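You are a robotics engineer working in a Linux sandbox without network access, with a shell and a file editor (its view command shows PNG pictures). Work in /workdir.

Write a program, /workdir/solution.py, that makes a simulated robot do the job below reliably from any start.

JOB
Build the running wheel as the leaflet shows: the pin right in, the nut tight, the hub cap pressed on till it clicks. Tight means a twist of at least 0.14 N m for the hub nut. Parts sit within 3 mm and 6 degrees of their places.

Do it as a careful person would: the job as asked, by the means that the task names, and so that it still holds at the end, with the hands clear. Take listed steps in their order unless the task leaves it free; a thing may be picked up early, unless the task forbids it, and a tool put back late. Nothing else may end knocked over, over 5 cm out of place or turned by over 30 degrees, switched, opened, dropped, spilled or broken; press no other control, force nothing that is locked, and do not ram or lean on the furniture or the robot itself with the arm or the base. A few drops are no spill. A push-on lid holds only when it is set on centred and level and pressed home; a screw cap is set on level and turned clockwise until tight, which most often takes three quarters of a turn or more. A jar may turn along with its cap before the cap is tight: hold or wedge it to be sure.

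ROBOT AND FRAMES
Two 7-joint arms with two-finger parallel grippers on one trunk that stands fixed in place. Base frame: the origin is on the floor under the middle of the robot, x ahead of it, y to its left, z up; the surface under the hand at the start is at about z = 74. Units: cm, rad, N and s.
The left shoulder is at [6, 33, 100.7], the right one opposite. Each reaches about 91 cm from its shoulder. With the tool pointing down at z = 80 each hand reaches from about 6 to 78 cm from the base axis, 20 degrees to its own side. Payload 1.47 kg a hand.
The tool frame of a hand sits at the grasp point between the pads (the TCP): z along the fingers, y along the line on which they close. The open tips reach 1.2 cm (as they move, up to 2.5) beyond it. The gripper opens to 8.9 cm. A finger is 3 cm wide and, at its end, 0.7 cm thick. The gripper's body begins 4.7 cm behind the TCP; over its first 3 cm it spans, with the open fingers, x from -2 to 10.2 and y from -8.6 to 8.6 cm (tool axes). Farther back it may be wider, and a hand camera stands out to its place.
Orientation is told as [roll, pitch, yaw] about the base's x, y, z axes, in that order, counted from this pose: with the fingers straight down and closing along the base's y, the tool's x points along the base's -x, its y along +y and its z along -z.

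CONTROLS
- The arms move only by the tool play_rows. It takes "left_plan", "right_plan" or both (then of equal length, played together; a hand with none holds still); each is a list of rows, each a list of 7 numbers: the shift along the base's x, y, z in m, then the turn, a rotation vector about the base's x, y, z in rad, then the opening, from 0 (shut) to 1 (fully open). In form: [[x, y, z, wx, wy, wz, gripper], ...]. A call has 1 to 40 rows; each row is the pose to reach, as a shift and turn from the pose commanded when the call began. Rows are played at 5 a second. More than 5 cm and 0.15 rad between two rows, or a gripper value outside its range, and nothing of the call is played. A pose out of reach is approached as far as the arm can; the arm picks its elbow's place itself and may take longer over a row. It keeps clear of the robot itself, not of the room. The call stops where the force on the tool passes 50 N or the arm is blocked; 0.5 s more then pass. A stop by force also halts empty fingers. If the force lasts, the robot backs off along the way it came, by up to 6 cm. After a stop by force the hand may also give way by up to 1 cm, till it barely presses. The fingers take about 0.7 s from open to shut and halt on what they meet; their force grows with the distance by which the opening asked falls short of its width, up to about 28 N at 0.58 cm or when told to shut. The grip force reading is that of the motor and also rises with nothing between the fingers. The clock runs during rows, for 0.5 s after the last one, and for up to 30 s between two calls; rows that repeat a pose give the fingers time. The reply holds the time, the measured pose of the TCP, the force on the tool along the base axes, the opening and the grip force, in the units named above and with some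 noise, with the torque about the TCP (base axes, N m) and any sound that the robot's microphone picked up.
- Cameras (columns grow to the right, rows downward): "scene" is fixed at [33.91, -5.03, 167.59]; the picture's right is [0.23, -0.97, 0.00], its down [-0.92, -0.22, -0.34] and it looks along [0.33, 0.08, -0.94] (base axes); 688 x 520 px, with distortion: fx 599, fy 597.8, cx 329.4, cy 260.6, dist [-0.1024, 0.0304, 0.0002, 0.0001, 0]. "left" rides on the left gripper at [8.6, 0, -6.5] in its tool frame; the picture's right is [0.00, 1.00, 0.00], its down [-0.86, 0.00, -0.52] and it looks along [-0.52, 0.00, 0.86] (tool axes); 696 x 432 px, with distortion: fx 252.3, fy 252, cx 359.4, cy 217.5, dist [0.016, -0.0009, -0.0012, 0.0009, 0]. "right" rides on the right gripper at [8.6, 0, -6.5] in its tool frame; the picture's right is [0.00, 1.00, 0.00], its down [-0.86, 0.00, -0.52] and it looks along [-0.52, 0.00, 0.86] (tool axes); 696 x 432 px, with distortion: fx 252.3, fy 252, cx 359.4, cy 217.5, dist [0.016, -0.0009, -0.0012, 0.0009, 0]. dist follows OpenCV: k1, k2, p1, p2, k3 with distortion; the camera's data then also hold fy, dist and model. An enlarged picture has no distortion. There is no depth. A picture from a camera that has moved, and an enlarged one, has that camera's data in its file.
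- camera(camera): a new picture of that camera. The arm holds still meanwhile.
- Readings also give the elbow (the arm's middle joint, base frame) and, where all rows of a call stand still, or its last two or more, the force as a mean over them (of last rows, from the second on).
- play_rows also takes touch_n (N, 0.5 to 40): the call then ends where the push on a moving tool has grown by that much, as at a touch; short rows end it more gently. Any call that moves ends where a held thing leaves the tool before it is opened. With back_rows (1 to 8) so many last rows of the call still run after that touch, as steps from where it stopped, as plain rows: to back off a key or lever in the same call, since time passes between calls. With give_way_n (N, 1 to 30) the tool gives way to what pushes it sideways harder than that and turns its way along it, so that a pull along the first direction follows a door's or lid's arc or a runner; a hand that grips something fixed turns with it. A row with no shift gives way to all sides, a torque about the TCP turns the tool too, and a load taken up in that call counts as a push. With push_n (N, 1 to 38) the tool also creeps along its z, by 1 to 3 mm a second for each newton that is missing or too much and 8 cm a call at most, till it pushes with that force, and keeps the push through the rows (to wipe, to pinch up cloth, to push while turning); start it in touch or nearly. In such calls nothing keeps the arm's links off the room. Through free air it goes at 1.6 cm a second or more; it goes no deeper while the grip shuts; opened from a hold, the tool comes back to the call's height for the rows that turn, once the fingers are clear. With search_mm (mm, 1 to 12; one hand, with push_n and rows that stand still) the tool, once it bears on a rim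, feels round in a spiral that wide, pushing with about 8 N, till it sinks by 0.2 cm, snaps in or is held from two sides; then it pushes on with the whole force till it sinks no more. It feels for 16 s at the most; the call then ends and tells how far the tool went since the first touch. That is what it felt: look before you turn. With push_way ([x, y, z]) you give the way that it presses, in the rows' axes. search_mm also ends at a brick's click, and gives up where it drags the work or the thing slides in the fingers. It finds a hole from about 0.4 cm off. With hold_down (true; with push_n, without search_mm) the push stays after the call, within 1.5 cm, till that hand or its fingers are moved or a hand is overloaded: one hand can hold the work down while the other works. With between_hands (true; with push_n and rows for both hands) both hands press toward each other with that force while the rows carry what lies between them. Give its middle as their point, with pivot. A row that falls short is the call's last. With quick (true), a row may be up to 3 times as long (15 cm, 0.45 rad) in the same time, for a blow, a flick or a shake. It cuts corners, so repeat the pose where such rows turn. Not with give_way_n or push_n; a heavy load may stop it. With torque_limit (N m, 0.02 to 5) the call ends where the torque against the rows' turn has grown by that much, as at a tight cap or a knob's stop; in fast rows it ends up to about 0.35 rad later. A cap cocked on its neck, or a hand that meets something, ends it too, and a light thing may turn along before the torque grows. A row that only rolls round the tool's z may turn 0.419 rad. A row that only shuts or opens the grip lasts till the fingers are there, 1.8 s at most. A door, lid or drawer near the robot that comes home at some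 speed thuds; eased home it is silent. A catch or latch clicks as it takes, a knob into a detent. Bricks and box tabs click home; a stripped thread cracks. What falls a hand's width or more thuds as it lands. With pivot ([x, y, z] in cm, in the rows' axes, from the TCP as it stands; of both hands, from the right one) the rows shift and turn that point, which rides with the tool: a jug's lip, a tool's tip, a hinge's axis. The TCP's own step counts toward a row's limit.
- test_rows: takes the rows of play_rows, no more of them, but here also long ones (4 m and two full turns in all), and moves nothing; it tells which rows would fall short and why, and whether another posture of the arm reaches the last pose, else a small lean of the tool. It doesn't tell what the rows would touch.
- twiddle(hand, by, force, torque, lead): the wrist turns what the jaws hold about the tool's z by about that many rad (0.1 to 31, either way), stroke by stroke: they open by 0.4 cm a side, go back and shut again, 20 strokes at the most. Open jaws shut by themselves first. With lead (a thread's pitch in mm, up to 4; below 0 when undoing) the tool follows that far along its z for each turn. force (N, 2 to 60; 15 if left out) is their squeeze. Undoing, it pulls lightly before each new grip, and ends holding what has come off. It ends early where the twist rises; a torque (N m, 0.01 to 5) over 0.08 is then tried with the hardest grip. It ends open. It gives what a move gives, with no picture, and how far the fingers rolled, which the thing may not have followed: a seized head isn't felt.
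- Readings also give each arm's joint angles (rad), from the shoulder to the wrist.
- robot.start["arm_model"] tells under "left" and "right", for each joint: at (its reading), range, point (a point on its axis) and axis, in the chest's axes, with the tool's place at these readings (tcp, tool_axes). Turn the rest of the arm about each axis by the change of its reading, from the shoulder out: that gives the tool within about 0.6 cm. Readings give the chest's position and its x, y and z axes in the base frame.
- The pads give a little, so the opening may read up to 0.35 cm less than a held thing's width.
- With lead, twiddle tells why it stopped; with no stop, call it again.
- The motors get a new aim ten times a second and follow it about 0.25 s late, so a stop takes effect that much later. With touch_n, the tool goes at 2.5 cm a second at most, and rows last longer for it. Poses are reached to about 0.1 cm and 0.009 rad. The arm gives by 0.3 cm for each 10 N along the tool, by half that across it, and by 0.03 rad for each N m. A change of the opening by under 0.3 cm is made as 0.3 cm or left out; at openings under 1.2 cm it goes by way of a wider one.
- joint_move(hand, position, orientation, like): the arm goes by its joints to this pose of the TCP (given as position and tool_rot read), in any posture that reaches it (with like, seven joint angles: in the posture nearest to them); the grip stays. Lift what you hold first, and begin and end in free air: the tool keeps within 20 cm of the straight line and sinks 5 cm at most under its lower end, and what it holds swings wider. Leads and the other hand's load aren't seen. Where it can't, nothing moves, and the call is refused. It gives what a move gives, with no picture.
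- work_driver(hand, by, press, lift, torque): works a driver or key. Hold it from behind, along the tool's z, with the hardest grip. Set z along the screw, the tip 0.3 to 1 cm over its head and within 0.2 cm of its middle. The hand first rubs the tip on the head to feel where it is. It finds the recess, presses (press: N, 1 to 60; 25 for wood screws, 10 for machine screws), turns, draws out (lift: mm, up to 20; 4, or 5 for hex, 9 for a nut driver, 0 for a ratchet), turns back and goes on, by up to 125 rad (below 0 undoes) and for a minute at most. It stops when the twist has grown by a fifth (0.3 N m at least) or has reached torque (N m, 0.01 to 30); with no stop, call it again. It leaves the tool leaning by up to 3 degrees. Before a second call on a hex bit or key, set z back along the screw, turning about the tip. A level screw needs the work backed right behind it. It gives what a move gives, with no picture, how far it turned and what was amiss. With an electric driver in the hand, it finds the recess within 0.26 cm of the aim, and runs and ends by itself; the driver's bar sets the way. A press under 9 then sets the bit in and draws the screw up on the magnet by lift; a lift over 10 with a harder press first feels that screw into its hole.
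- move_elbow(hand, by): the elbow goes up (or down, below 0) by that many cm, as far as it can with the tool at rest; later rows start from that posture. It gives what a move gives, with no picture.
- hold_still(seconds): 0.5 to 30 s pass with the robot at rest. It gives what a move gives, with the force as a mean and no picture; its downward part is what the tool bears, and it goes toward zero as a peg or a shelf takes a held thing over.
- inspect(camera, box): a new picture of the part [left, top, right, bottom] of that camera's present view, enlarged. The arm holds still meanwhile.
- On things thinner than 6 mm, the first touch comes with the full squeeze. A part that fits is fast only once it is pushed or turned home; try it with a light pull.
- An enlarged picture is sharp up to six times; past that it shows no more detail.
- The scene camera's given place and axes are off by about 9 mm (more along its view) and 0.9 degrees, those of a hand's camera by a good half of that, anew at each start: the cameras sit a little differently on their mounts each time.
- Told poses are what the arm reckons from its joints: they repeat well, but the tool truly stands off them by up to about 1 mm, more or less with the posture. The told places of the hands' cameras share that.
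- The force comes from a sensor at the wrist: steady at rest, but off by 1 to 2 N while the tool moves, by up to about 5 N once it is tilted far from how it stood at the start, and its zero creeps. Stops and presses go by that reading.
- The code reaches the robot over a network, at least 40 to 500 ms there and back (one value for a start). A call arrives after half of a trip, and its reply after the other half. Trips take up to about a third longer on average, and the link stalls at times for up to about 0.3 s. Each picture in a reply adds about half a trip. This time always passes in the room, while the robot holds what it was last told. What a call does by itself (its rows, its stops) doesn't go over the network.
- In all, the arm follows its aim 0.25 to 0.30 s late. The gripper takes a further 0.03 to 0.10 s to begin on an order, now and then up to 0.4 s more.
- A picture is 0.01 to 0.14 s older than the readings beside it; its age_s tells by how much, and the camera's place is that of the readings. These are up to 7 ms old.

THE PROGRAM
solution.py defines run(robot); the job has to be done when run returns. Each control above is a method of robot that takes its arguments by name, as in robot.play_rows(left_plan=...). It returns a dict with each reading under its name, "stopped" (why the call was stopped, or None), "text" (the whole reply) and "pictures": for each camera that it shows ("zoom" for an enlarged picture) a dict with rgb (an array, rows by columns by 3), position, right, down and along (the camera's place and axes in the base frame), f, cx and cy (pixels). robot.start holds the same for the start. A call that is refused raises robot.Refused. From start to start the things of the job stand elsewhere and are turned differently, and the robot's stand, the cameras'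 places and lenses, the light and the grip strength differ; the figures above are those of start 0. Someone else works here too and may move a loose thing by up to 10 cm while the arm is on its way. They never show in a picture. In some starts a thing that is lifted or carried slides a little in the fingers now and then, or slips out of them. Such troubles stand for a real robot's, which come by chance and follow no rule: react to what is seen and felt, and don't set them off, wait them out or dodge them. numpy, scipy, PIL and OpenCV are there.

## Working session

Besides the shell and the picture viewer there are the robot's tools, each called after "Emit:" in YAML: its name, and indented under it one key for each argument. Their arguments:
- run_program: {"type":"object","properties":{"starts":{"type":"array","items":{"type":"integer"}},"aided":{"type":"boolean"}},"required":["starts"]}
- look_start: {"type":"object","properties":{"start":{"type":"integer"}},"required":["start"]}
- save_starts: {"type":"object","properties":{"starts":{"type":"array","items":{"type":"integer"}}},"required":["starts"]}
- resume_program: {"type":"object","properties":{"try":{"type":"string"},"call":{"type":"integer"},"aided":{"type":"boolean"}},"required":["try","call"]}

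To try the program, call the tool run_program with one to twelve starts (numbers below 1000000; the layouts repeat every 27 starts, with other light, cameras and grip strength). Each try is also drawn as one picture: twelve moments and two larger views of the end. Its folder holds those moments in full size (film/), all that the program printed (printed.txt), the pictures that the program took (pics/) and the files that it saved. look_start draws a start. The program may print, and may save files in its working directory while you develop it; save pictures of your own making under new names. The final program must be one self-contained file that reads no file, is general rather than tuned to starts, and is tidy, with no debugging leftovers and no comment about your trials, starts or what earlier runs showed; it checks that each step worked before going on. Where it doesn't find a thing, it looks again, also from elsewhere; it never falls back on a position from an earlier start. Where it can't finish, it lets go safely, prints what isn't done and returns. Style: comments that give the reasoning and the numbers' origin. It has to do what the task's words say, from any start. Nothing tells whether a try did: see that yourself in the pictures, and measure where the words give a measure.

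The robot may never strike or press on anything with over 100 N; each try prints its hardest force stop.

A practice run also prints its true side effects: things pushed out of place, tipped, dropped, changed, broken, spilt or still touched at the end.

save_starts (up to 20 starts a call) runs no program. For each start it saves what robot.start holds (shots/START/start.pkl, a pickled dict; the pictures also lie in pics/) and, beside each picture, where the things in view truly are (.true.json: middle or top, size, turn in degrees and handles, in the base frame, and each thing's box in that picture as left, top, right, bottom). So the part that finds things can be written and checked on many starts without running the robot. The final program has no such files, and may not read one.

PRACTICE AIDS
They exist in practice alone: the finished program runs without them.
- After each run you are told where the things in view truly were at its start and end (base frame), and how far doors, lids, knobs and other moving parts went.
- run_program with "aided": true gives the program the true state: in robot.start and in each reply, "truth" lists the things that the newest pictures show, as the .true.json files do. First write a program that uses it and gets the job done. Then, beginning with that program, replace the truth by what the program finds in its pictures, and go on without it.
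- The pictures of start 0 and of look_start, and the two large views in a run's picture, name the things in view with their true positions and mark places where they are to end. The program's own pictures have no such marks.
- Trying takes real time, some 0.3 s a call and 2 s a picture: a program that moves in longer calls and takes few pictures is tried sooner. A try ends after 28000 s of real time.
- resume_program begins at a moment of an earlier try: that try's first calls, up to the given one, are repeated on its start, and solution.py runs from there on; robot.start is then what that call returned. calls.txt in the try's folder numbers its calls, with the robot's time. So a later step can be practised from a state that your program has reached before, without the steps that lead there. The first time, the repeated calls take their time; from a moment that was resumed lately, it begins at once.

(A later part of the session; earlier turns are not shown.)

```bash
cd /workdir; wc -l src/*; cat build.py; cat dev/e9.py; cat dev/e5.py
```

```text
    80 src/10_math.py
   169 src/20_vision.py
   189 src/25_shapes.py
    57 src/27_colour.py
    84 src/28_poses.py
   205 src/30_arm.py
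   282 src/35_bench.py
   316 src/40_handle.py
   470 src/50_build.py
    56 src/60_run.py
  1908 total
import sys,glob,re
src=''.join(open(f).read() for f in sorted(glob.glob('/workdir/src/*.py')))
if sys.argv[1]=='final':
    out=''.join(l[2:].replace('  #DBG2','') if l.rstrip().endswith('#DBG2') else l for l in src.splitlines(True) if not l.rstrip().endswith('#DBG'))
else:
    out=src+open('/workdir/dev/dbg.py').read()+''.join(open(a).read() if a.endswith('.py') else a+'\n' for a in sys.argv[1:])
open('/workdir/solution.py','w').write(out)
DROPS={'2702':[('upright',1,.5),('spacer',1,.2)],'2712':[('drum',2,1),('nut',1,.3)],'2713':[('washer',1,.6),('bearing',2,.3)],
'2723':[('washer',1,0),('nut',1,.5)],'2720':[('washer',2,.5),('cap',1,1)],'2719':[('bearing',1,0),('drum',1,.4)],
'5400':[('pin',1,.3),('bearing',1,.15),('cap',1,0)],'5418':[('drum',2,.3),('washer',2,0)],'5414':[('upright',1,.2),('bearing',2,0),('cap',1,.4)],
'5403':[('pin',1,.6),('spacer',1,0),('drum',2,.75)],'5405':[('washer',1,.25),('drum',1,0),('nut',1,0)],'5426':[('spacer',1,.7),('washer',2,.8),('bearing',2,.55)]}
ST=os.getcwd()[-4:]
_go=Bench.go; _take=Hands.take; _examine=Bench.examine; _sight=Builder.sight_tip; TAKES=collections.Counter()
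def take(s,arm,thing,plan):
    _take(s,arm,thing,plan); TAKES[thing.name]+=1; DBG['fresh']=True
def go(s,arm,p,R):
    if arm.load is not None and DBG.pop('fresh',0):
        for name,n,f in DROPS.get(ST,[]):
            if name==arm.load.name and TAKES[name]==n:
                if f==1: _go(s,arm,p,R)
                elif f:
                    q=arm.q+f*(arm.posture(np.array(p),R)-arm.q); a,b_,_,_=arm.forward(q)
                    with contextlib.suppress(NoWay): _go(s,arm,a+1*Z,b_)
                dbg('FORCED DROP',name,arm.p); g=arm.grip; l=arm.load; arm.grip=arm.opening+1.5; arm.play([arm.row()]*4); arm.grip=0
                arm.play([arm.row()]*2); arm.play([arm.row()]*2); tr(s,name); raise Trouble('forced drop')
    return _go(s,arm,p,R)
def examine(s,arm,guess):
    th=_examine(s,arm,guess)
    if th is not None and th.name=='nut' and ST in('2702','5418') and TAKES['nut']<2:
        dbg('LIE'); th=th.at(th.p,th.R@turn(X,180))
    return th
def sight_tip(s):
    if s.right.load is not None and s.right.load.name=='nut' and ST in('2719','5400') and DBG.setdefault('fake',0)<2:
        DBG['fake']+=1; raise Trouble('fake')
    _sight(s)
Bench.go=go; Hands.take=take; Bench.examine=examine; Builder.sight_tip=sight_tip
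def tr(b,*names):
    r=b.robot.camera(camera='scene')
    for t in r['truth']:
        if any(n in t['name'] for n in names): dbg('   T',t['name'],t.get('centre'),t.get('yaw'),t.get('tilt'))
def save(b,name):
    st={k:v for k,v in b.__dict__.items() if k not in('robot','right','left')}
    def enc(o):
        if isinstance(o,Thing): return ('T',o.name,o.p,o.R)
        if isinstance(o,(list,tuple)): return [enc(x) for x in o]
        return o
    pickle.dump(dict(n=b.robot.n,st={k:enc(v) for k,v in st.items()},arms={a.side:{k:enc(v) for k,v in a.__dict__.items() if k in('camera_at','camera_axes','grip','load','clicks','elbow_limit')} for a in (b.left,b.right)},start={k:b.robot.start[k] for k in('arm_model','pictures','chest axes','chest position')}),open(name+'.pkl','wb')); dbg('SAVED',name)
def restore(robot,path):
    S=pickle.load(open(path,'rb')); shapes={t.name:t for t in [WASHER,SPACER,BEARING,NUT,CAP,PIN,DRUM,UPRIGHT,FOOT,STAND,TABLE,BOARD,FIXTURES]+KEEP_OUT}
    def dec(o):
        if isinstance(o,tuple) and o[0]=='T': return shapes[o[1]].at(o[2],o[3])
        if isinstance(o,list): return [dec(x) for x in o]
        return o
    robot.start.update(S['start']); b=Builder(Counted(robot,S['n']))
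    b.__dict__.update({k:dec(v) for k,v in S['st'].items()}); b.fixed[0]=TABLE
    for a in (b.left,b.right): a.__dict__.update({k:dec(v) for k,v in S['arms'][a.side].items()})
    return b
def trr(b,*names):
    r=b.robot.camera(camera='right'); b.right.read(r) if 'right_position' in r else None
    dbg('   T',' ; '.join('%s %s %s %s'%(t['name'].split()[-1],t.get('centre'),t.get('yaw'),t.get('tilt')) for t in r['truth'] if any(n in t['name'] for n in names) and t['centre'][2]>80))
_trr=trr
def trr(b,*names):
    if DBG['truth']: _trr(b,*names)
def nut_test(b):
    if not any(os.getcwd().endswith(s) for s in DBG.get('nut',())): return
    arm=b.right; tq=lambda r:float(np.array(r['right_torque'])@arm.R[:,2]); t0=tq(arm.read(b.robot.hold_still(seconds=.5)))
    arm.jaws(0,3); o=[tq(arm.read(b.robot.hold_still(seconds=.5)))-t0]
    for k in range(22): o.append(tq(arm.play([arm.row(spin=-0.012*arm.R[:,2])]*3))-t0)
    dbg('NUTTEST',np.array(o)); arm.jaws(3.8,3)
    r=arm.read(b.robot.twiddle(hand="right", by=31, force=15, torque=0.2, lead=1.25)); arm.grip=arm.opening; dbg('again',r['stopped'])
```

```bash
cd /workdir; cat src/10_math.py src/20_vision.py src/25_shapes.py src/27_colour.py
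```

```text
import collections
import contextlib
import functools
import itertools
import re

import cv2
import numpy as np
from scipy.spatial.transform import Rotation

X, Y, Z = np.eye(3)
DOWN = np.diag([-1.0, 1.0, -1.0])   # tool axes with the fingers down and the camera toward the robot
FAR = np.diag([1.0, -1.0, -1.0])    # the same with the camera on the far side: the middle of the wrist's range
LEVEL = np.array([[0, 0, 1.0], [0, -1, 0], [1, 0, 0]])     # fingers pointing ahead, camera on top


class Trouble(Exception):
    """A step did not work out; the caller may try it again."""


class NoWay(Trouble):
    """A move could not be planned; the caller may choose another goal."""


def norm(v):
    return float(np.linalg.norm(v))


def unit(v):
    v = np.asarray(v, float)
    return v / np.maximum(np.linalg.norm(v, axis=-1, keepdims=True), 1e-12)


def rotation(vector):
    return cv2.Rodrigues(np.asarray(vector, float))[0]


def turn(axis, degrees):
    return rotation(unit(axis) * np.radians(degrees))


def rotvec(R):
    return Rotation.from_matrix(R).as_rotvec()


def angle(a, b):
    """Degrees between two directions."""
    return float(np.degrees(np.arccos(np.clip(unit(a) @ unit(b), -1, 1))))


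def swing(a, b):
    """The smallest rotation that takes direction a to direction b."""
    return turn(np.cross(a, b) + 1e-9 * np.cross(a, [0.3, 0.5, 0.1]), angle(a, b))


def across(v, axis):
    """The part of v at right angles to axis."""
    return v - unit(axis) * (v @ unit(axis))


def frame(y, z):
    """Axes with this z, and their y as near to the given one as that allows."""
    z = unit(z)
    y = unit(across(np.asarray(y, float), z))
    return np.stack([np.cross(y, z), y, z], 1)


def crossing(rays):
    """The point nearest to some lines, each given by a point and a direction."""
    aside = [np.eye(3) - np.outer(way, way) for _, way in rays]
    return np.linalg.solve(sum(aside), sum(A @ point for A, (point, _) in zip(aside, rays)))


def leaning(yaw, lean):
    """Tool axes with the fingers pointing `lean` degrees from straight down, toward the heading `yaw`."""
    return turn(Z, yaw) @ turn(Y, -lean) @ FAR


def heading(way):
    return float(np.degrees(np.arctan2(way[1], way[0])))


# ---------------------------------------------------------------- pictures and edge fitting

FAINT = 0.07     # steps in tone of less than this, per pixel, weigh less in a fit


def blur(image, sigma=1.0):
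    return cv2.GaussianBlur(image, (0, 0), sigma)


def sample(image, uv):
    uv = np.clip(uv, -9999, 9999).astype(np.float32)
    return cv2.remap(image, uv[..., 0], uv[..., 1], cv2.INTER_LINEAR, borderMode=cv2.BORDER_REPLICATE)


class View:
    """A picture with its camera: place C and axes R (columns: right, down, along)."""

    def __init__(self, picture, C, R):
        self.rgb = picture["rgb"].astype(np.float32)
        self.f = np.array([picture["f"], picture.get("fy", picture["f"])])
        self.c = np.array([picture["cx"], picture["cy"]])
        self.dist = np.array(picture.get("dist", np.zeros(5)), float)
        self.C, self.R = C, R
        self.screens = []       # the fingers and their load, where they were when the picture was taken
        self.tones = blur(np.sqrt(self.rgb))   # the root lets edges in shadow count as well

    def pixel(self, points):
        q = (np.asarray(points, float) - self.C) @ self.R
        x, y = q[..., 0] / np.maximum(q[..., 2], 0.3), q[..., 1] / np.maximum(q[..., 2], 0.3)
        k1, k2, p1, p2 = self.dist[:4]
        rr = np.minimum(x * x + y * y, 4)
        k = 1 + k1 * rr + k2 * rr * rr
        return np.stack([x * k + 2 * p1 * x * y + p2 * (rr + 2 * x * x),
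                         y * k + 2 * p2 * x * y + p1 * (rr + 2 * y * y)], -1) * self.f + self.c

    def shows(self, uv, margin=3):
        rows, columns = self.rgb.shape[:2]
        return ((uv[..., 0] >= margin) & (uv[..., 0] < columns - margin)
                & (uv[..., 1] >= margin) & (uv[..., 1] < rows - margin))

    def ray(self, uv):
        uv = np.asarray(uv, float)
        K = np.array([[self.f[0], 0, self.c[0]], [0, self.f[1], self.c[1]], [0, 0, 1]])
        flat = cv2.undistortPoints(uv.reshape(-1, 1, 2), K, self.dist).reshape(uv.shape)
        return unit(np.concatenate([flat, np.ones(uv.shape[:-1] + (1,))], -1) @ self.R.T)

    def at_height(self, uv, z):
        ray = self.ray(uv)
        return self.C + ray * ((z - self.C[2]) / np.minimum(ray[..., 2], -1e-3))[..., None]

    def dulled(self, point):
        """The tones without the glints on steel about that point, which would outshine its true edges."""
        kernel = cv2.getStructuringElement(cv2.MORPH_ELLIPSE, (int(0.36 * self.scale(point)) | 1,) * 2)
        return cv2.morphologyEx(self.tones, cv2.MORPH_OPEN, kernel)

    def grain(self):
        """The strength of the chance edges that are found all over this picture, even on bare board."""
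        uv = np.stack(np.meshgrid(*(np.arange(8, size - 8, 13.0) for size in self.rgb.shape[1::-1])), -1).reshape(-1, 2)
        power = nearest_edges(self.tones, uv, np.tile([0.6, 0.8], (len(uv), 1)), 3)[1]
        return np.percentile(power[power > 0], 35)

    def scale(self, point):
        """Pixels to the centimetre at that point."""
        return self.f[0] / max((point - self.C) @ self.R[:, 2], 0.3)


# An outline is an array of samples, each of two points: one on the edge and one a little further along it.

def segment(a, b, n=20):
    a, b = np.array(a, float), np.array(b, float)
    points = a + (np.arange(n)[:, None] + 0.5) / n * (b - a)
    return np.stack([points, points + 0.01 * unit(b - a)], 1)


def circle(radius, height, at=np.zeros(3), axis=Z, step=0.2):
    t = np.linspace(0, 2 * np.pi, min(12 + int(6 * radius / step), 90), endpoint=False)[:, None]
    first = unit(across(np.array([0.3, 0.5, 0.1]), axis))
    out = np.cos(t) * first + np.sin(t) * np.cross(axis, first)
    points = at + height * axis + radius * out
    return np.stack([points, points + 0.01 * np.cross(axis, out)], 1)


def normals(view, outline):
    """The samples' pixels and the outline's normals there, to the left of its course."""
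    uv = view.pixel(outline)
    return uv[..., 0, :], unit(uv[..., 1, :] - uv[..., 0, :])[..., ::-1] * [1, -1]


def strength(change):
    """In a colour picture any change is an edge; in a grey one only a rise along the normal."""
    return np.linalg.norm(change, axis=2) if change.ndim == 3 else np.maximum(-change, 0)


def nearest_edges(image, uv, normal, reach):
    """For each sample, the best edge within `reach` pixels along its normal, and that edge's strength."""
    steps = np.arange(-reach - 1, reach + 2)
    along = normal[:, ::-1] * [1.5, -1.5]      # averaging along the edge quiets the grain
    profile = sum(sample(image, (uv + k * along)[:, None] + normal[:, None] * steps[:, None]) for k in (-1, 0, 1))
    slope, steps = strength(profile[:, :-2] - profile[:, 2:]) / 6, steps[1:-1]
    peak = np.zeros(slope.shape, bool)
    peak[:, 1:-1] = (slope[:, 1:-1] >= slope[:, :-2]) & (slope[:, 1:-1] > slope[:, 2:])
    j = np.clip(np.argmax(peak * np.sqrt(slope) * np.exp(-0.8 * (steps / reach) ** 2), 1), 1, 2 * reach - 1)
    i = np.arange(len(uv))
    a, b, c = slope[i, j - 1], slope[i, j], slope[i, j + 1]
    offset = steps[j] + np.clip(0.5 * (a - c) / np.minimum(a - 2 * b + c, -1e-9), -1, 1)
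    return uv + normal * offset[:, None], b * peak[i, j]


def support(view, image, outlines, step):
    """How much edge there is under each of many trial outlines, which lie about `step` cm apart."""
    uv, normal = normals(view, outlines[:, ::1 + outlines.shape[1] // 120])
    width = max(1.0, 0.6 * step * view.scale(outlines[0, 0, 0]))
    soft, normal = blur(image, width), (width + 0.7) * normal
    slope = strength(sample(soft, uv - normal) - sample(soft, uv + normal)) * view.shows(uv)
    return np.sqrt(np.minimum(slope / (np.percentile(slope, 97) + 1e-6), 1)).mean(1)


def best_shift(views, images, outlines, axes, sweep):
    """The shift, of up to `sweep` cm along each of `axes`, that lays the outlines on the most edge."""
    sweep = np.array(sweep, float)
    free = sweep[sweep > 0]
    step = (np.prod(2 * free) / 7 ** (1 + len(free))) ** (1 / len(free))
    shifts = np.stack(np.meshgrid(*[np.linspace(-s, s, 1 + int(2 * s / step + 0.9)) for s in sweep]), -1).reshape(-1, 3)
    return shifts[np.argmax(sum(support(view, image, outline + (shifts @ axes.T)[:, None, None], step)
                                for view, image, outline in zip(views, images, outlines)))]


def locate(views, edges, pose, slack, axes=np.eye(3), sweep=None, reaches=(12, 7, 4, 3), image=None, clear=0):
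    """Fit a rigid thing to the edges in some views. edges(view, p, R) is its outline at a pose. slack tells
    how far the true pose may be from the given one: cm along `axes`, then degrees about them. With sweep,
    that many cm along each axis are searched first. Returns the pose, and the share of the outline that
    lies on an edge in the picture, of at least `clear` times the strength of its grain."""
    sigma, x = np.r_[slack[:3], np.radians(slack[3:])] + 1e-5, np.zeros(6)
    images = [view.tones if image is None else image(view) for view in views]

    def posed(x):
        return pose[0] + axes @ x[:3], rotation(axes @ x[3:]) @ pose[1]

    if sweep is not None:
        x[:3] = best_shift(views, images, [edges(view, *pose) for view in views], axes, sweep)
    for reach in reaches:
        (p, R), aims = posed(x), []
        for view, picture in zip(views, images):
            outline = edges(view, p, R)
            uv, normal = normals(view, outline)
            found, power = nearest_edges(picture, uv, normal, reach)
            weight = np.minimum(power / max(0.4 * np.median(power), FAINT), 1) ** 2
            aims.append(((outline[:, 0] - p) @ R, found, normal, weight * view.shows(uv), view.shows(uv),
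                         power >= clear * view.grain))
        weight, shown, plain = [np.concatenate([aim[k] for aim in aims]) for k in (3, 4, 5)]

        def misses(x):
            p, R = posed(x)
            return np.concatenate([((view.pixel(p + points @ R.T) - found) * normal).sum(1)
                                   for view, (points, found, normal, *_) in zip(views, aims)])

        for _ in range(3):
            miss = misses(x)
            J = np.stack([(misses(x + 1e-4 * step) - miss) / 1e-4 for step in np.eye(6)], 1)
            # Cauchy weights; neighbouring samples err alike, so five of them count as one.
            W = 0.2 * weight / (max(0.6, reach / 5) ** 2 + miss ** 2)
            x = x - np.linalg.solve(J.T @ (J * W[:, None]) + np.diag(sigma ** -2.0), J.T @ (W * miss) + x / sigma ** 2)
    near = max(1.5, 0.045 * views[0].scale(pose[0]))       # pixels; chamfers and knurls stray about half a millimetre
    share = np.sum((np.abs(misses(x)) < near) & (weight > 0.5) & plain) / max(shown.sum(), 0.6 * len(shown))
    dbg_fit(views, edges, posed(x), share)  #DBG
    return posed(x), float(share)


# ---------------------------------------------------------------- shapes

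class Box:
    def __init__(self, x, y, z):
        self.low, self.high = np.sort(np.array([x, y, z], float), 1).T

    def distance(self, points):
        """Below zero inside; outside it is never more than the true distance."""
        return np.maximum(self.low - points, points - self.high).max(-1)

    def lines(self, eye=None, step=0.3):
        corners = np.array(list(itertools.product(*zip(self.low, self.high))))
        return [segment(a, b, n=int(min(4 + norm(a - b) / step, 40))) for a, b in itertools.combinations(corners, 2)
                if np.count_nonzero(a - b) == 1]

    def skin(self, step):
        sides = [np.linspace(a, b, 2 + int((b - a) / step)) for a, b in zip(self.low, self.high)]
        points = np.stack(np.meshgrid(*sides), -1).reshape(-1, 3)
        return points[self.distance(points) > -1e-6]


class Tube:
    """A cylinder or cone about the line from `at` along `axis`, between two heights on it."""

    def __init__(self, radii, heights, hole=-9.0, at=(0, 0, 0), axis=Z):
        self.radii, self.heights, self.hole = np.broadcast_to(radii, 2), np.array(heights, float), hole
        self.at, self.axis = np.array(at, float), axis

    def distance(self, points):
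        h = (points - self.at) @ self.axis
        r = np.sqrt(np.maximum(((points - self.at) ** 2).sum(-1) - h * h, 0))
        return np.maximum(np.maximum(self.heights[0] - h, h - self.heights[1]),
                          np.maximum(r - np.interp(h, self.heights, self.radii), self.hole - r))

    def lines(self, eye):
        """The two straight sides of its silhouette, if it shows any from there."""
        toward, (r, r2), (h, h2) = eye - self.at, self.radii, self.heights
        aside = across(toward, self.axis)
        cosine = (r + (r2 - r) * (toward @ self.axis - h) / (h2 - h)) / (norm(aside) + 1e-9)
        if abs(cosine) >= 1:
            return []
        outs = [rotation(self.axis * side * np.arccos(cosine)) @ unit(aside) for side in (-1, 1)]
        n = min(2 + int(7 * (h2 - h) * norm(aside) / norm(toward)), 30)
        return [segment(self.at + h * self.axis + r * out, self.at + h2 * self.axis + r2 * out, n=n) for out in outs]

    def skin(self, step):
        return np.concatenate([circle(np.interp(h, self.heights, self.radii), h, self.at, self.axis, step)[:, 0]
                               for h in np.linspace(*self.heights, 2 + int(np.ptp(self.heights) / step))])


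class Thing:
    """A rigid thing at the pose (p, R): solids, and further edges that show on them, in its own frame."""

    def __init__(self, name, solids, marks=(), p=np.zeros(3), R=np.eye(3)):
        self.name, self.solids, self.marks, self.p, self.R = name, list(solids), list(marks), np.array(p, float), R

    def at(self, p, R=None):
        return Thing(self.name, self.solids, self.marks, p, self.R if R is None else R)

    def carried(self, p, R):
        """Where it is, if its pose is told in the frame (p, R)."""
        return self.at(p + R @ self.p, R @ self.R)

    def within(self, p, R):
        """Its pose, told in the frame (p, R)."""
        return self.at((self.p - p) @ R, R.T @ self.R)

    def point(self, *local):
        return self.p + self.R @ np.array(local, float)

    def distance(self, points):
        local = (points - self.p) @ self.R
        return functools.reduce(np.minimum, (solid.distance(local) for solid in self.solids), np.full(local.shape[:-1], 99))

    def skin(self, step=0.5):
        return self.p + np.concatenate([solid.skin(step) for solid in self.solids]) @ self.R.T

    def outline(self, view, others=()):
        """The edges that a camera sees of it, past itself and past other things."""
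        eye = (view.C - self.p) @ self.R
        lines = self.p + np.concatenate(self.marks + [l for solid in self.solids for l in solid.lines(eye)]) @ self.R.T
        start, way = lines[:, :1], unit(view.C - lines[:, :1])
        steps = np.arange(0.05, 19, 0.25) if self.name == "drum" else np.geomspace(0.05, 12, 36)      # its wall is thin
        seen = self.distance(start + way * steps[:, None]).min(1) > -0.012
        for other in [*others, *(screen for screen in view.screens if screen.name != self.name)]:
            seen &= other.distance(start + way * np.arange(0.3, min(norm(eye) - 3, 20), 0.3)[:, None]).min(1, initial=1) > 0.03
        return lines[seen] if seen.any() else lines[:1]

    def fit(self, views, slack, others=(), about=None, **options):
        """The thing moved onto its edges in these views, and the share of its outline that was found.
        The slack is that of the point `about`, or else of its origin."""
        options["image"] = {"pin": lambda view: view.dulled(self.point(0, 0, -4)),
                            "hole": lambda view: view.tones.mean(2)}.get(self.name)
        start = (self.p if about is None else about, np.eye(3))
        local = self.within(*start)
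        pose, share = locate(views, lambda view, p, R: local.carried(p, R).outline(view, others), start, slack, **options)
        return local.carried(*pose), share

    def merit(self, views, share):
        """A figure by which to choose among fitted poses. Even a wrong pose finds faint edges for a third of
        its outline and more, so the contrast that the outline accounts for is counted too."""
        contrast = 0
        for view in views:
            outline = self.outline(view)
            uv, normal = normals(view, outline[None])
            length = np.linalg.norm(view.pixel(outline[:, 1]) - uv[0], axis=1)
            contrast += strength(sample(view.tones, uv - 1.5 * normal) - sample(view.tones, uv + 1.5 * normal))[0] @ length
        return (share - 0.35) * np.sqrt(contrast)


ROUNDING = 0.02     # edges are rounded, so they show that far inside the sharp corner


def ring(name, radius, height, *marks):
    """A part with an 8.5 mm bore about its z, with the origin in its middle."""
    ends = (ROUNDING - height / 2, height / 2 - ROUNDING)
    return Thing(name, [Tube(radius, ends, 0.425)], [circle(r, h) for r in (radius, 0.425, *marks) for h in ends])


# The parts, as measured in enlarged pictures. Round parts go on with their -z ahead.
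WASHER = ring("washer", 1.285, 0.4)
SPACER = ring("spacer", 0.775, 1.2)
BEARING = ring("bearing", 1.07, 0.7, 0.612, 0.9)
NUT = Thing("nut", [Tube(1.455, (-0.48, 0.68), 0.425), Tube(0.78, (-0.68, -0.48), 0.425)],     # it takes collar first
            [circle(r, h) for r, h in ((0.425, 0.68), (1.455, 0.68), (1.455, -0.48), (0.78, -0.49), (0.78, -0.68), (0.48, -0.68))])
CAP = Thing("cap", [Tube(0.89, (-0.8, 0.5)), Tube((0.89, 0.45), (0.5, 0.8))],
            [circle(0.89, -0.8), circle(0.43, -0.8), circle(0.89, 0.5)])
PIN = Thing("pin", [Tube(0.78, (-1, 1)), Tube(0.3, (-6.95, -1)), Tube((0.17, 0.3), (-7.2, -6.95))],
            [circle(0.77, -1), circle(0.77, 0.98), circle(0.3, -6.95, step=0.05), circle(0.17, -7.2)])
DRUM = Thing("drum", [Tube(9.45, (0, 6.2), 9.1), Tube(9.45, (0, 0.35), 1.11), Tube(1.67, (0, 1.6), 1.11),
                      Tube(1.11, (0.4, 1.2), 0.453)],
             [circle(9.45, 0), circle(9.45, 6.2), circle(9.1, 6.2), circle(9.1, 0.35),
              circle(1.67, 1.6), circle(1.11, 1.6), circle(0.453, 1.2)])
# Where each part's bore begins and ends on its z; the drum's runs through the web between its bearing pockets.
BORE = {"washer": (-0.2, 0.2), "spacer": (-0.6, 0.6), "bearing": (-0.35, 0.35), "drum": (0.4, 1.2),
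        "nut": (-0.7, 0.7), "cap": (-0.8, 0.8)}

# Foot and upright share one frame once they are joined: its origin is the floor of the socket, z runs up
# the upright, and the axle points along -x.
FACE, AXLE_TIP, AXLE_HEIGHT = -0.7, -7.1, 12.55
SOCKET_TOP, SOCKET_SIDE, PIN_HEIGHT = 3.4, 3.2, 1.8
AXLE_END = Thing("axle", [Tube(0.4, (AXLE_TIP + 0.12, AXLE_TIP + 1.6), at=Z * AXLE_HEIGHT, axis=X)],
                 [circle(0.28, AXLE_TIP, Z * AXLE_HEIGHT, X, 0.07)])
UPRIGHT = Thing("upright", [Box((-0.66, 0.66), (-1.76, 1.76), (0.04, 14.56)),      # its edges are rounded
                            Tube(0.4, (AXLE_TIP + 0.12, FACE), at=Z * AXLE_HEIGHT, axis=X)],
                AXLE_END.marks)
FOOT = Thing("foot", [Box((-10.5, 2.5), (-7.5, 7.5), (-1, 0)),
                      Box((-1.8, 1.8), (-SOCKET_SIDE, SOCKET_SIDE), (0, SOCKET_TOP))],
             Box((-0.72, 0.72), (-1.83, 1.83), (SOCKET_TOP - 1, SOCKET_TOP)).lines()
             + [circle(0.35, side * SOCKET_SIDE, Z * PIN_HEIGHT, Y) for side in (-1, 1)])
STAND = Thing("stand", FOOT.solids + UPRIGHT.solids, UPRIGHT.marks)
# The pin's holes are all that shows well where wood lies before wood. Their z points out of the wood, and their
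# outline runs clockwise, so that only a step from dark inside to light outside counts.
HOLE = Thing("hole", [], [circle(0.34, 0, axis=-Z, step=0.07)])

# The workplace. What stands on and round the board is told from the middle of its top.
TABLE_Z, BOARD_TOP, PEG_SHOULDER = 74.0, 0.9, 0.8
TABLE = Thing("table", [Box((25, 130), (-80, 80), (0, TABLE_Z))])
BOARD = Thing("board", [Box((-14.5, 14.5), (-34, 34), (-BOARD_TOP, 0))])
FIXTURES = Thing("fixtures",
                 [Tube(0.7, (0, PEG_SHOULDER), at=(x, y, 0)) for x in (1.5, 7.5) for y in (-21.5, -28)]
                 + [Box((x - 0.5, x + 0.5), (-16.1, -10.9), (0, 1.3)) for x in (-2.55, 5.6)]      # upright's cradle
                 + [Box((-12.2, -10.2), (-13.35, -12.45), (0, 1.45)),                            # pin's rest
                    Box((-11.7, -10.7), (-19.45, -18), (0, 0.45))])
WALL = -62
KEEP_OUT = [Thing("basket and wall", [Box((-2.8, 23), (WALL, -36), (-1, 7.5)), Box((0, 21), (-60, -39), (0, 11)),
                                      Box((-80, 80), (-80, WALL), (-1, 90))]),
            Thing("leaflet", [Box((0, 40), (-26, 26), (-9, 0))], p=(18.6, 0, -BOARD_TOP), R=turn(Y, -55))]


def fingertips(opening):
    """How far the tips stand beyond the TCP: they swing on 5 cm links, furthest out at an opening of 2.1 cm."""
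    return np.sqrt(25 - (opening / 2 - 1.05) ** 2) - 2.47


@functools.lru_cache(None)
def hand_shape(millimetres):
    """The gripper in its tool frame at an opening, and points on its skin, closer together on the fingers."""
    half, tip = millimetres / 20, fingertips(millimetres / 10)
    fingers = [Box((-wide, wide), (side * half, side * (half + thick)), (tip - back, tip - front))
               for side in (-1, 1) for wide, thick, back, front in ((1.45, 0.75, 0.8, 0), (1.6, 1.3, 4.3, 0.8))]
    span = 5 + 0.8 * half
    body = [Box((-1.6, 1.6), (side * half, side * (half + 3.4)), (tip - 7, tip - 4.3)) for side in (-1, 1)]
    body += [Box((-2.2, 3.75), (-span, span), (-7.7, -4.7)), Box((-3.75, 3.75), (-5.2, 5.2), (-14, -7.7)),
             Box((-6.1, 0), (-3.5, 3.5), (-12.3, -8)), Box((7.3, 10.8), (-2.6, 2.6), (-10.2, -6)),     # box, camera
             Tube(4.8, (-28, -14))]
    return Thing("hand", fingers + body), np.concatenate([Thing("", fingers).skin(0.4), Thing("", body).skin(1.4)])


# ---------------------------------------------------------------- finding things by their colour

CELL = 0.1      # cm to a pixel of a top view

# What each thing's patch of colour is like from above: its area (cm2), its length, its height over the
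# table, and the width of specks and of gaps that do not count (cm).
PATCH = {"board": (1300, 68, 0.9, 1.5, 0.3), "foot": (192, 15.5, 2.5, 0.8, 0.3), "upright": (53, 14.8, 3.0, 0.8, 0.3),
         "drum": (290, 21, 4.0, 0.3, 2.0), "pin": (3.3, 2.1, 1.5, 0.5, 0.3), "washer": (4.7, 2.55, 2.0, 0.4, 0.3),
         "spacer": (2.4, 1.8, 1.5, 0.4, 0.3), "bearing": (1.4, 1.75, 2.3, 0.1, 0.3), "nut": (7.0, 3.1, 1.8, 0.4, 0.3),
         "cap": (2.6, 1.8, 1.8, 0.3, 0.3)}


def coloured(view, name):
    """The pixels that have this thing's colour. Light and exposure differ from picture to picture, so colours
    are taken as multiples of the board's, or failing that of the table's, which is (2.2, 1.7, 1.45) boards."""
    rgb = blur(view.rgb, 0.7)
    r, g, b = rgb.transpose(2, 0, 1)
    board = (r < 1.05 * g) & (r > 0.72 * g) & (b < 1.1 * g) & (r < 0.7 * np.percentile(r, 92))    # dull green
    light = np.median(rgb[board], 0) if board.mean() > 0.1 else np.median(rgb, (0, 1)) / [2.2, 1.7, 1.45]
    r, g, b = (rgb / light).transpose(2, 0, 1)
    if name == "board":
        return board & (g < 1.35)
    if name == "spacer":                                            # black, without a shadow's green
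        return (g < 0.42) | ((g < 1.1) & (r > 1.07 * g) & (b > 0.9 * g))
    if name in ("pin", "bearing"):                                  # red head, red seal
        return (r > 1.1) & (g < 0.55 * r)
    if name in ("cap", "drum"):                                     # mint
        return (g > 0.6) & (g > np.where(g > 1.4, 1, 1.13) * r) & (b > 1.06 * r)
    if name == "nut":                                               # yellow
        return (g > 0.7) & (b < 0.42 * g)
    if name == "washer":                                            # white
        return (b > 1.8) & (b > 0.98 * g) & (g < 1.02 * r)
    return (r > 1.1 * g) & (g > 1.1) & (b > 0.45 * g) & (b < 0.8 * g)      # beech wood


def patches(views, name):
    """The patches on the table that could be this thing: for each how unlike it is, its middle, and the
    direction of its length. The views are laid over each other, as a big thing may fill more than one."""
    area, length, height, speck, gap = PATCH[name]
    corner = np.array([20, -45, TABLE_Z + height])      # of the 80 x 105 cm that the arms can reach
    coarse = corner + np.stack(np.meshgrid(np.arange(80) + 0.5, np.arange(105) + 0.5, 0), -1)[:, :, 0]
    mask = np.zeros((round(105 / CELL), round(80 / CELL)), np.uint8)
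    for view in views:
        uv = cv2.resize(view.pixel(coarse).astype(np.float32), mask.shape[::-1])
        mask |= (sample(coloured(view, name).astype(np.float32), uv) > 0.5) & view.shows(uv)
    for operation, width in ((cv2.MORPH_OPEN, speck), (cv2.MORPH_CLOSE, gap)):
        mask = cv2.morphologyEx(mask, operation, cv2.getStructuringElement(cv2.MORPH_ELLIPSE, (round(width / CELL),) * 2))
    dbg_mask(name, mask)  #DBG
    _, labels, stats, _ = cv2.connectedComponentsWithStats(mask)
    misfit = np.abs(np.log(stats[:, 4] * CELL ** 2 / area))
    for k in np.flatnonzero(misfit[1:] < 1) + 1:
        middle, sides, degrees = cv2.minAreaRect(np.argwhere(labels == k)[:, ::-1].astype(np.float32))
        unlike = misfit[k] + 2 * abs(np.log((max(sides) + 1) * CELL / length))
        if unlike < 1.2:
            yield unlike, corner + CELL * np.r_[middle, 0], turn(Z, degrees + 90 * (sides[1] > sides[0])) @ X
```

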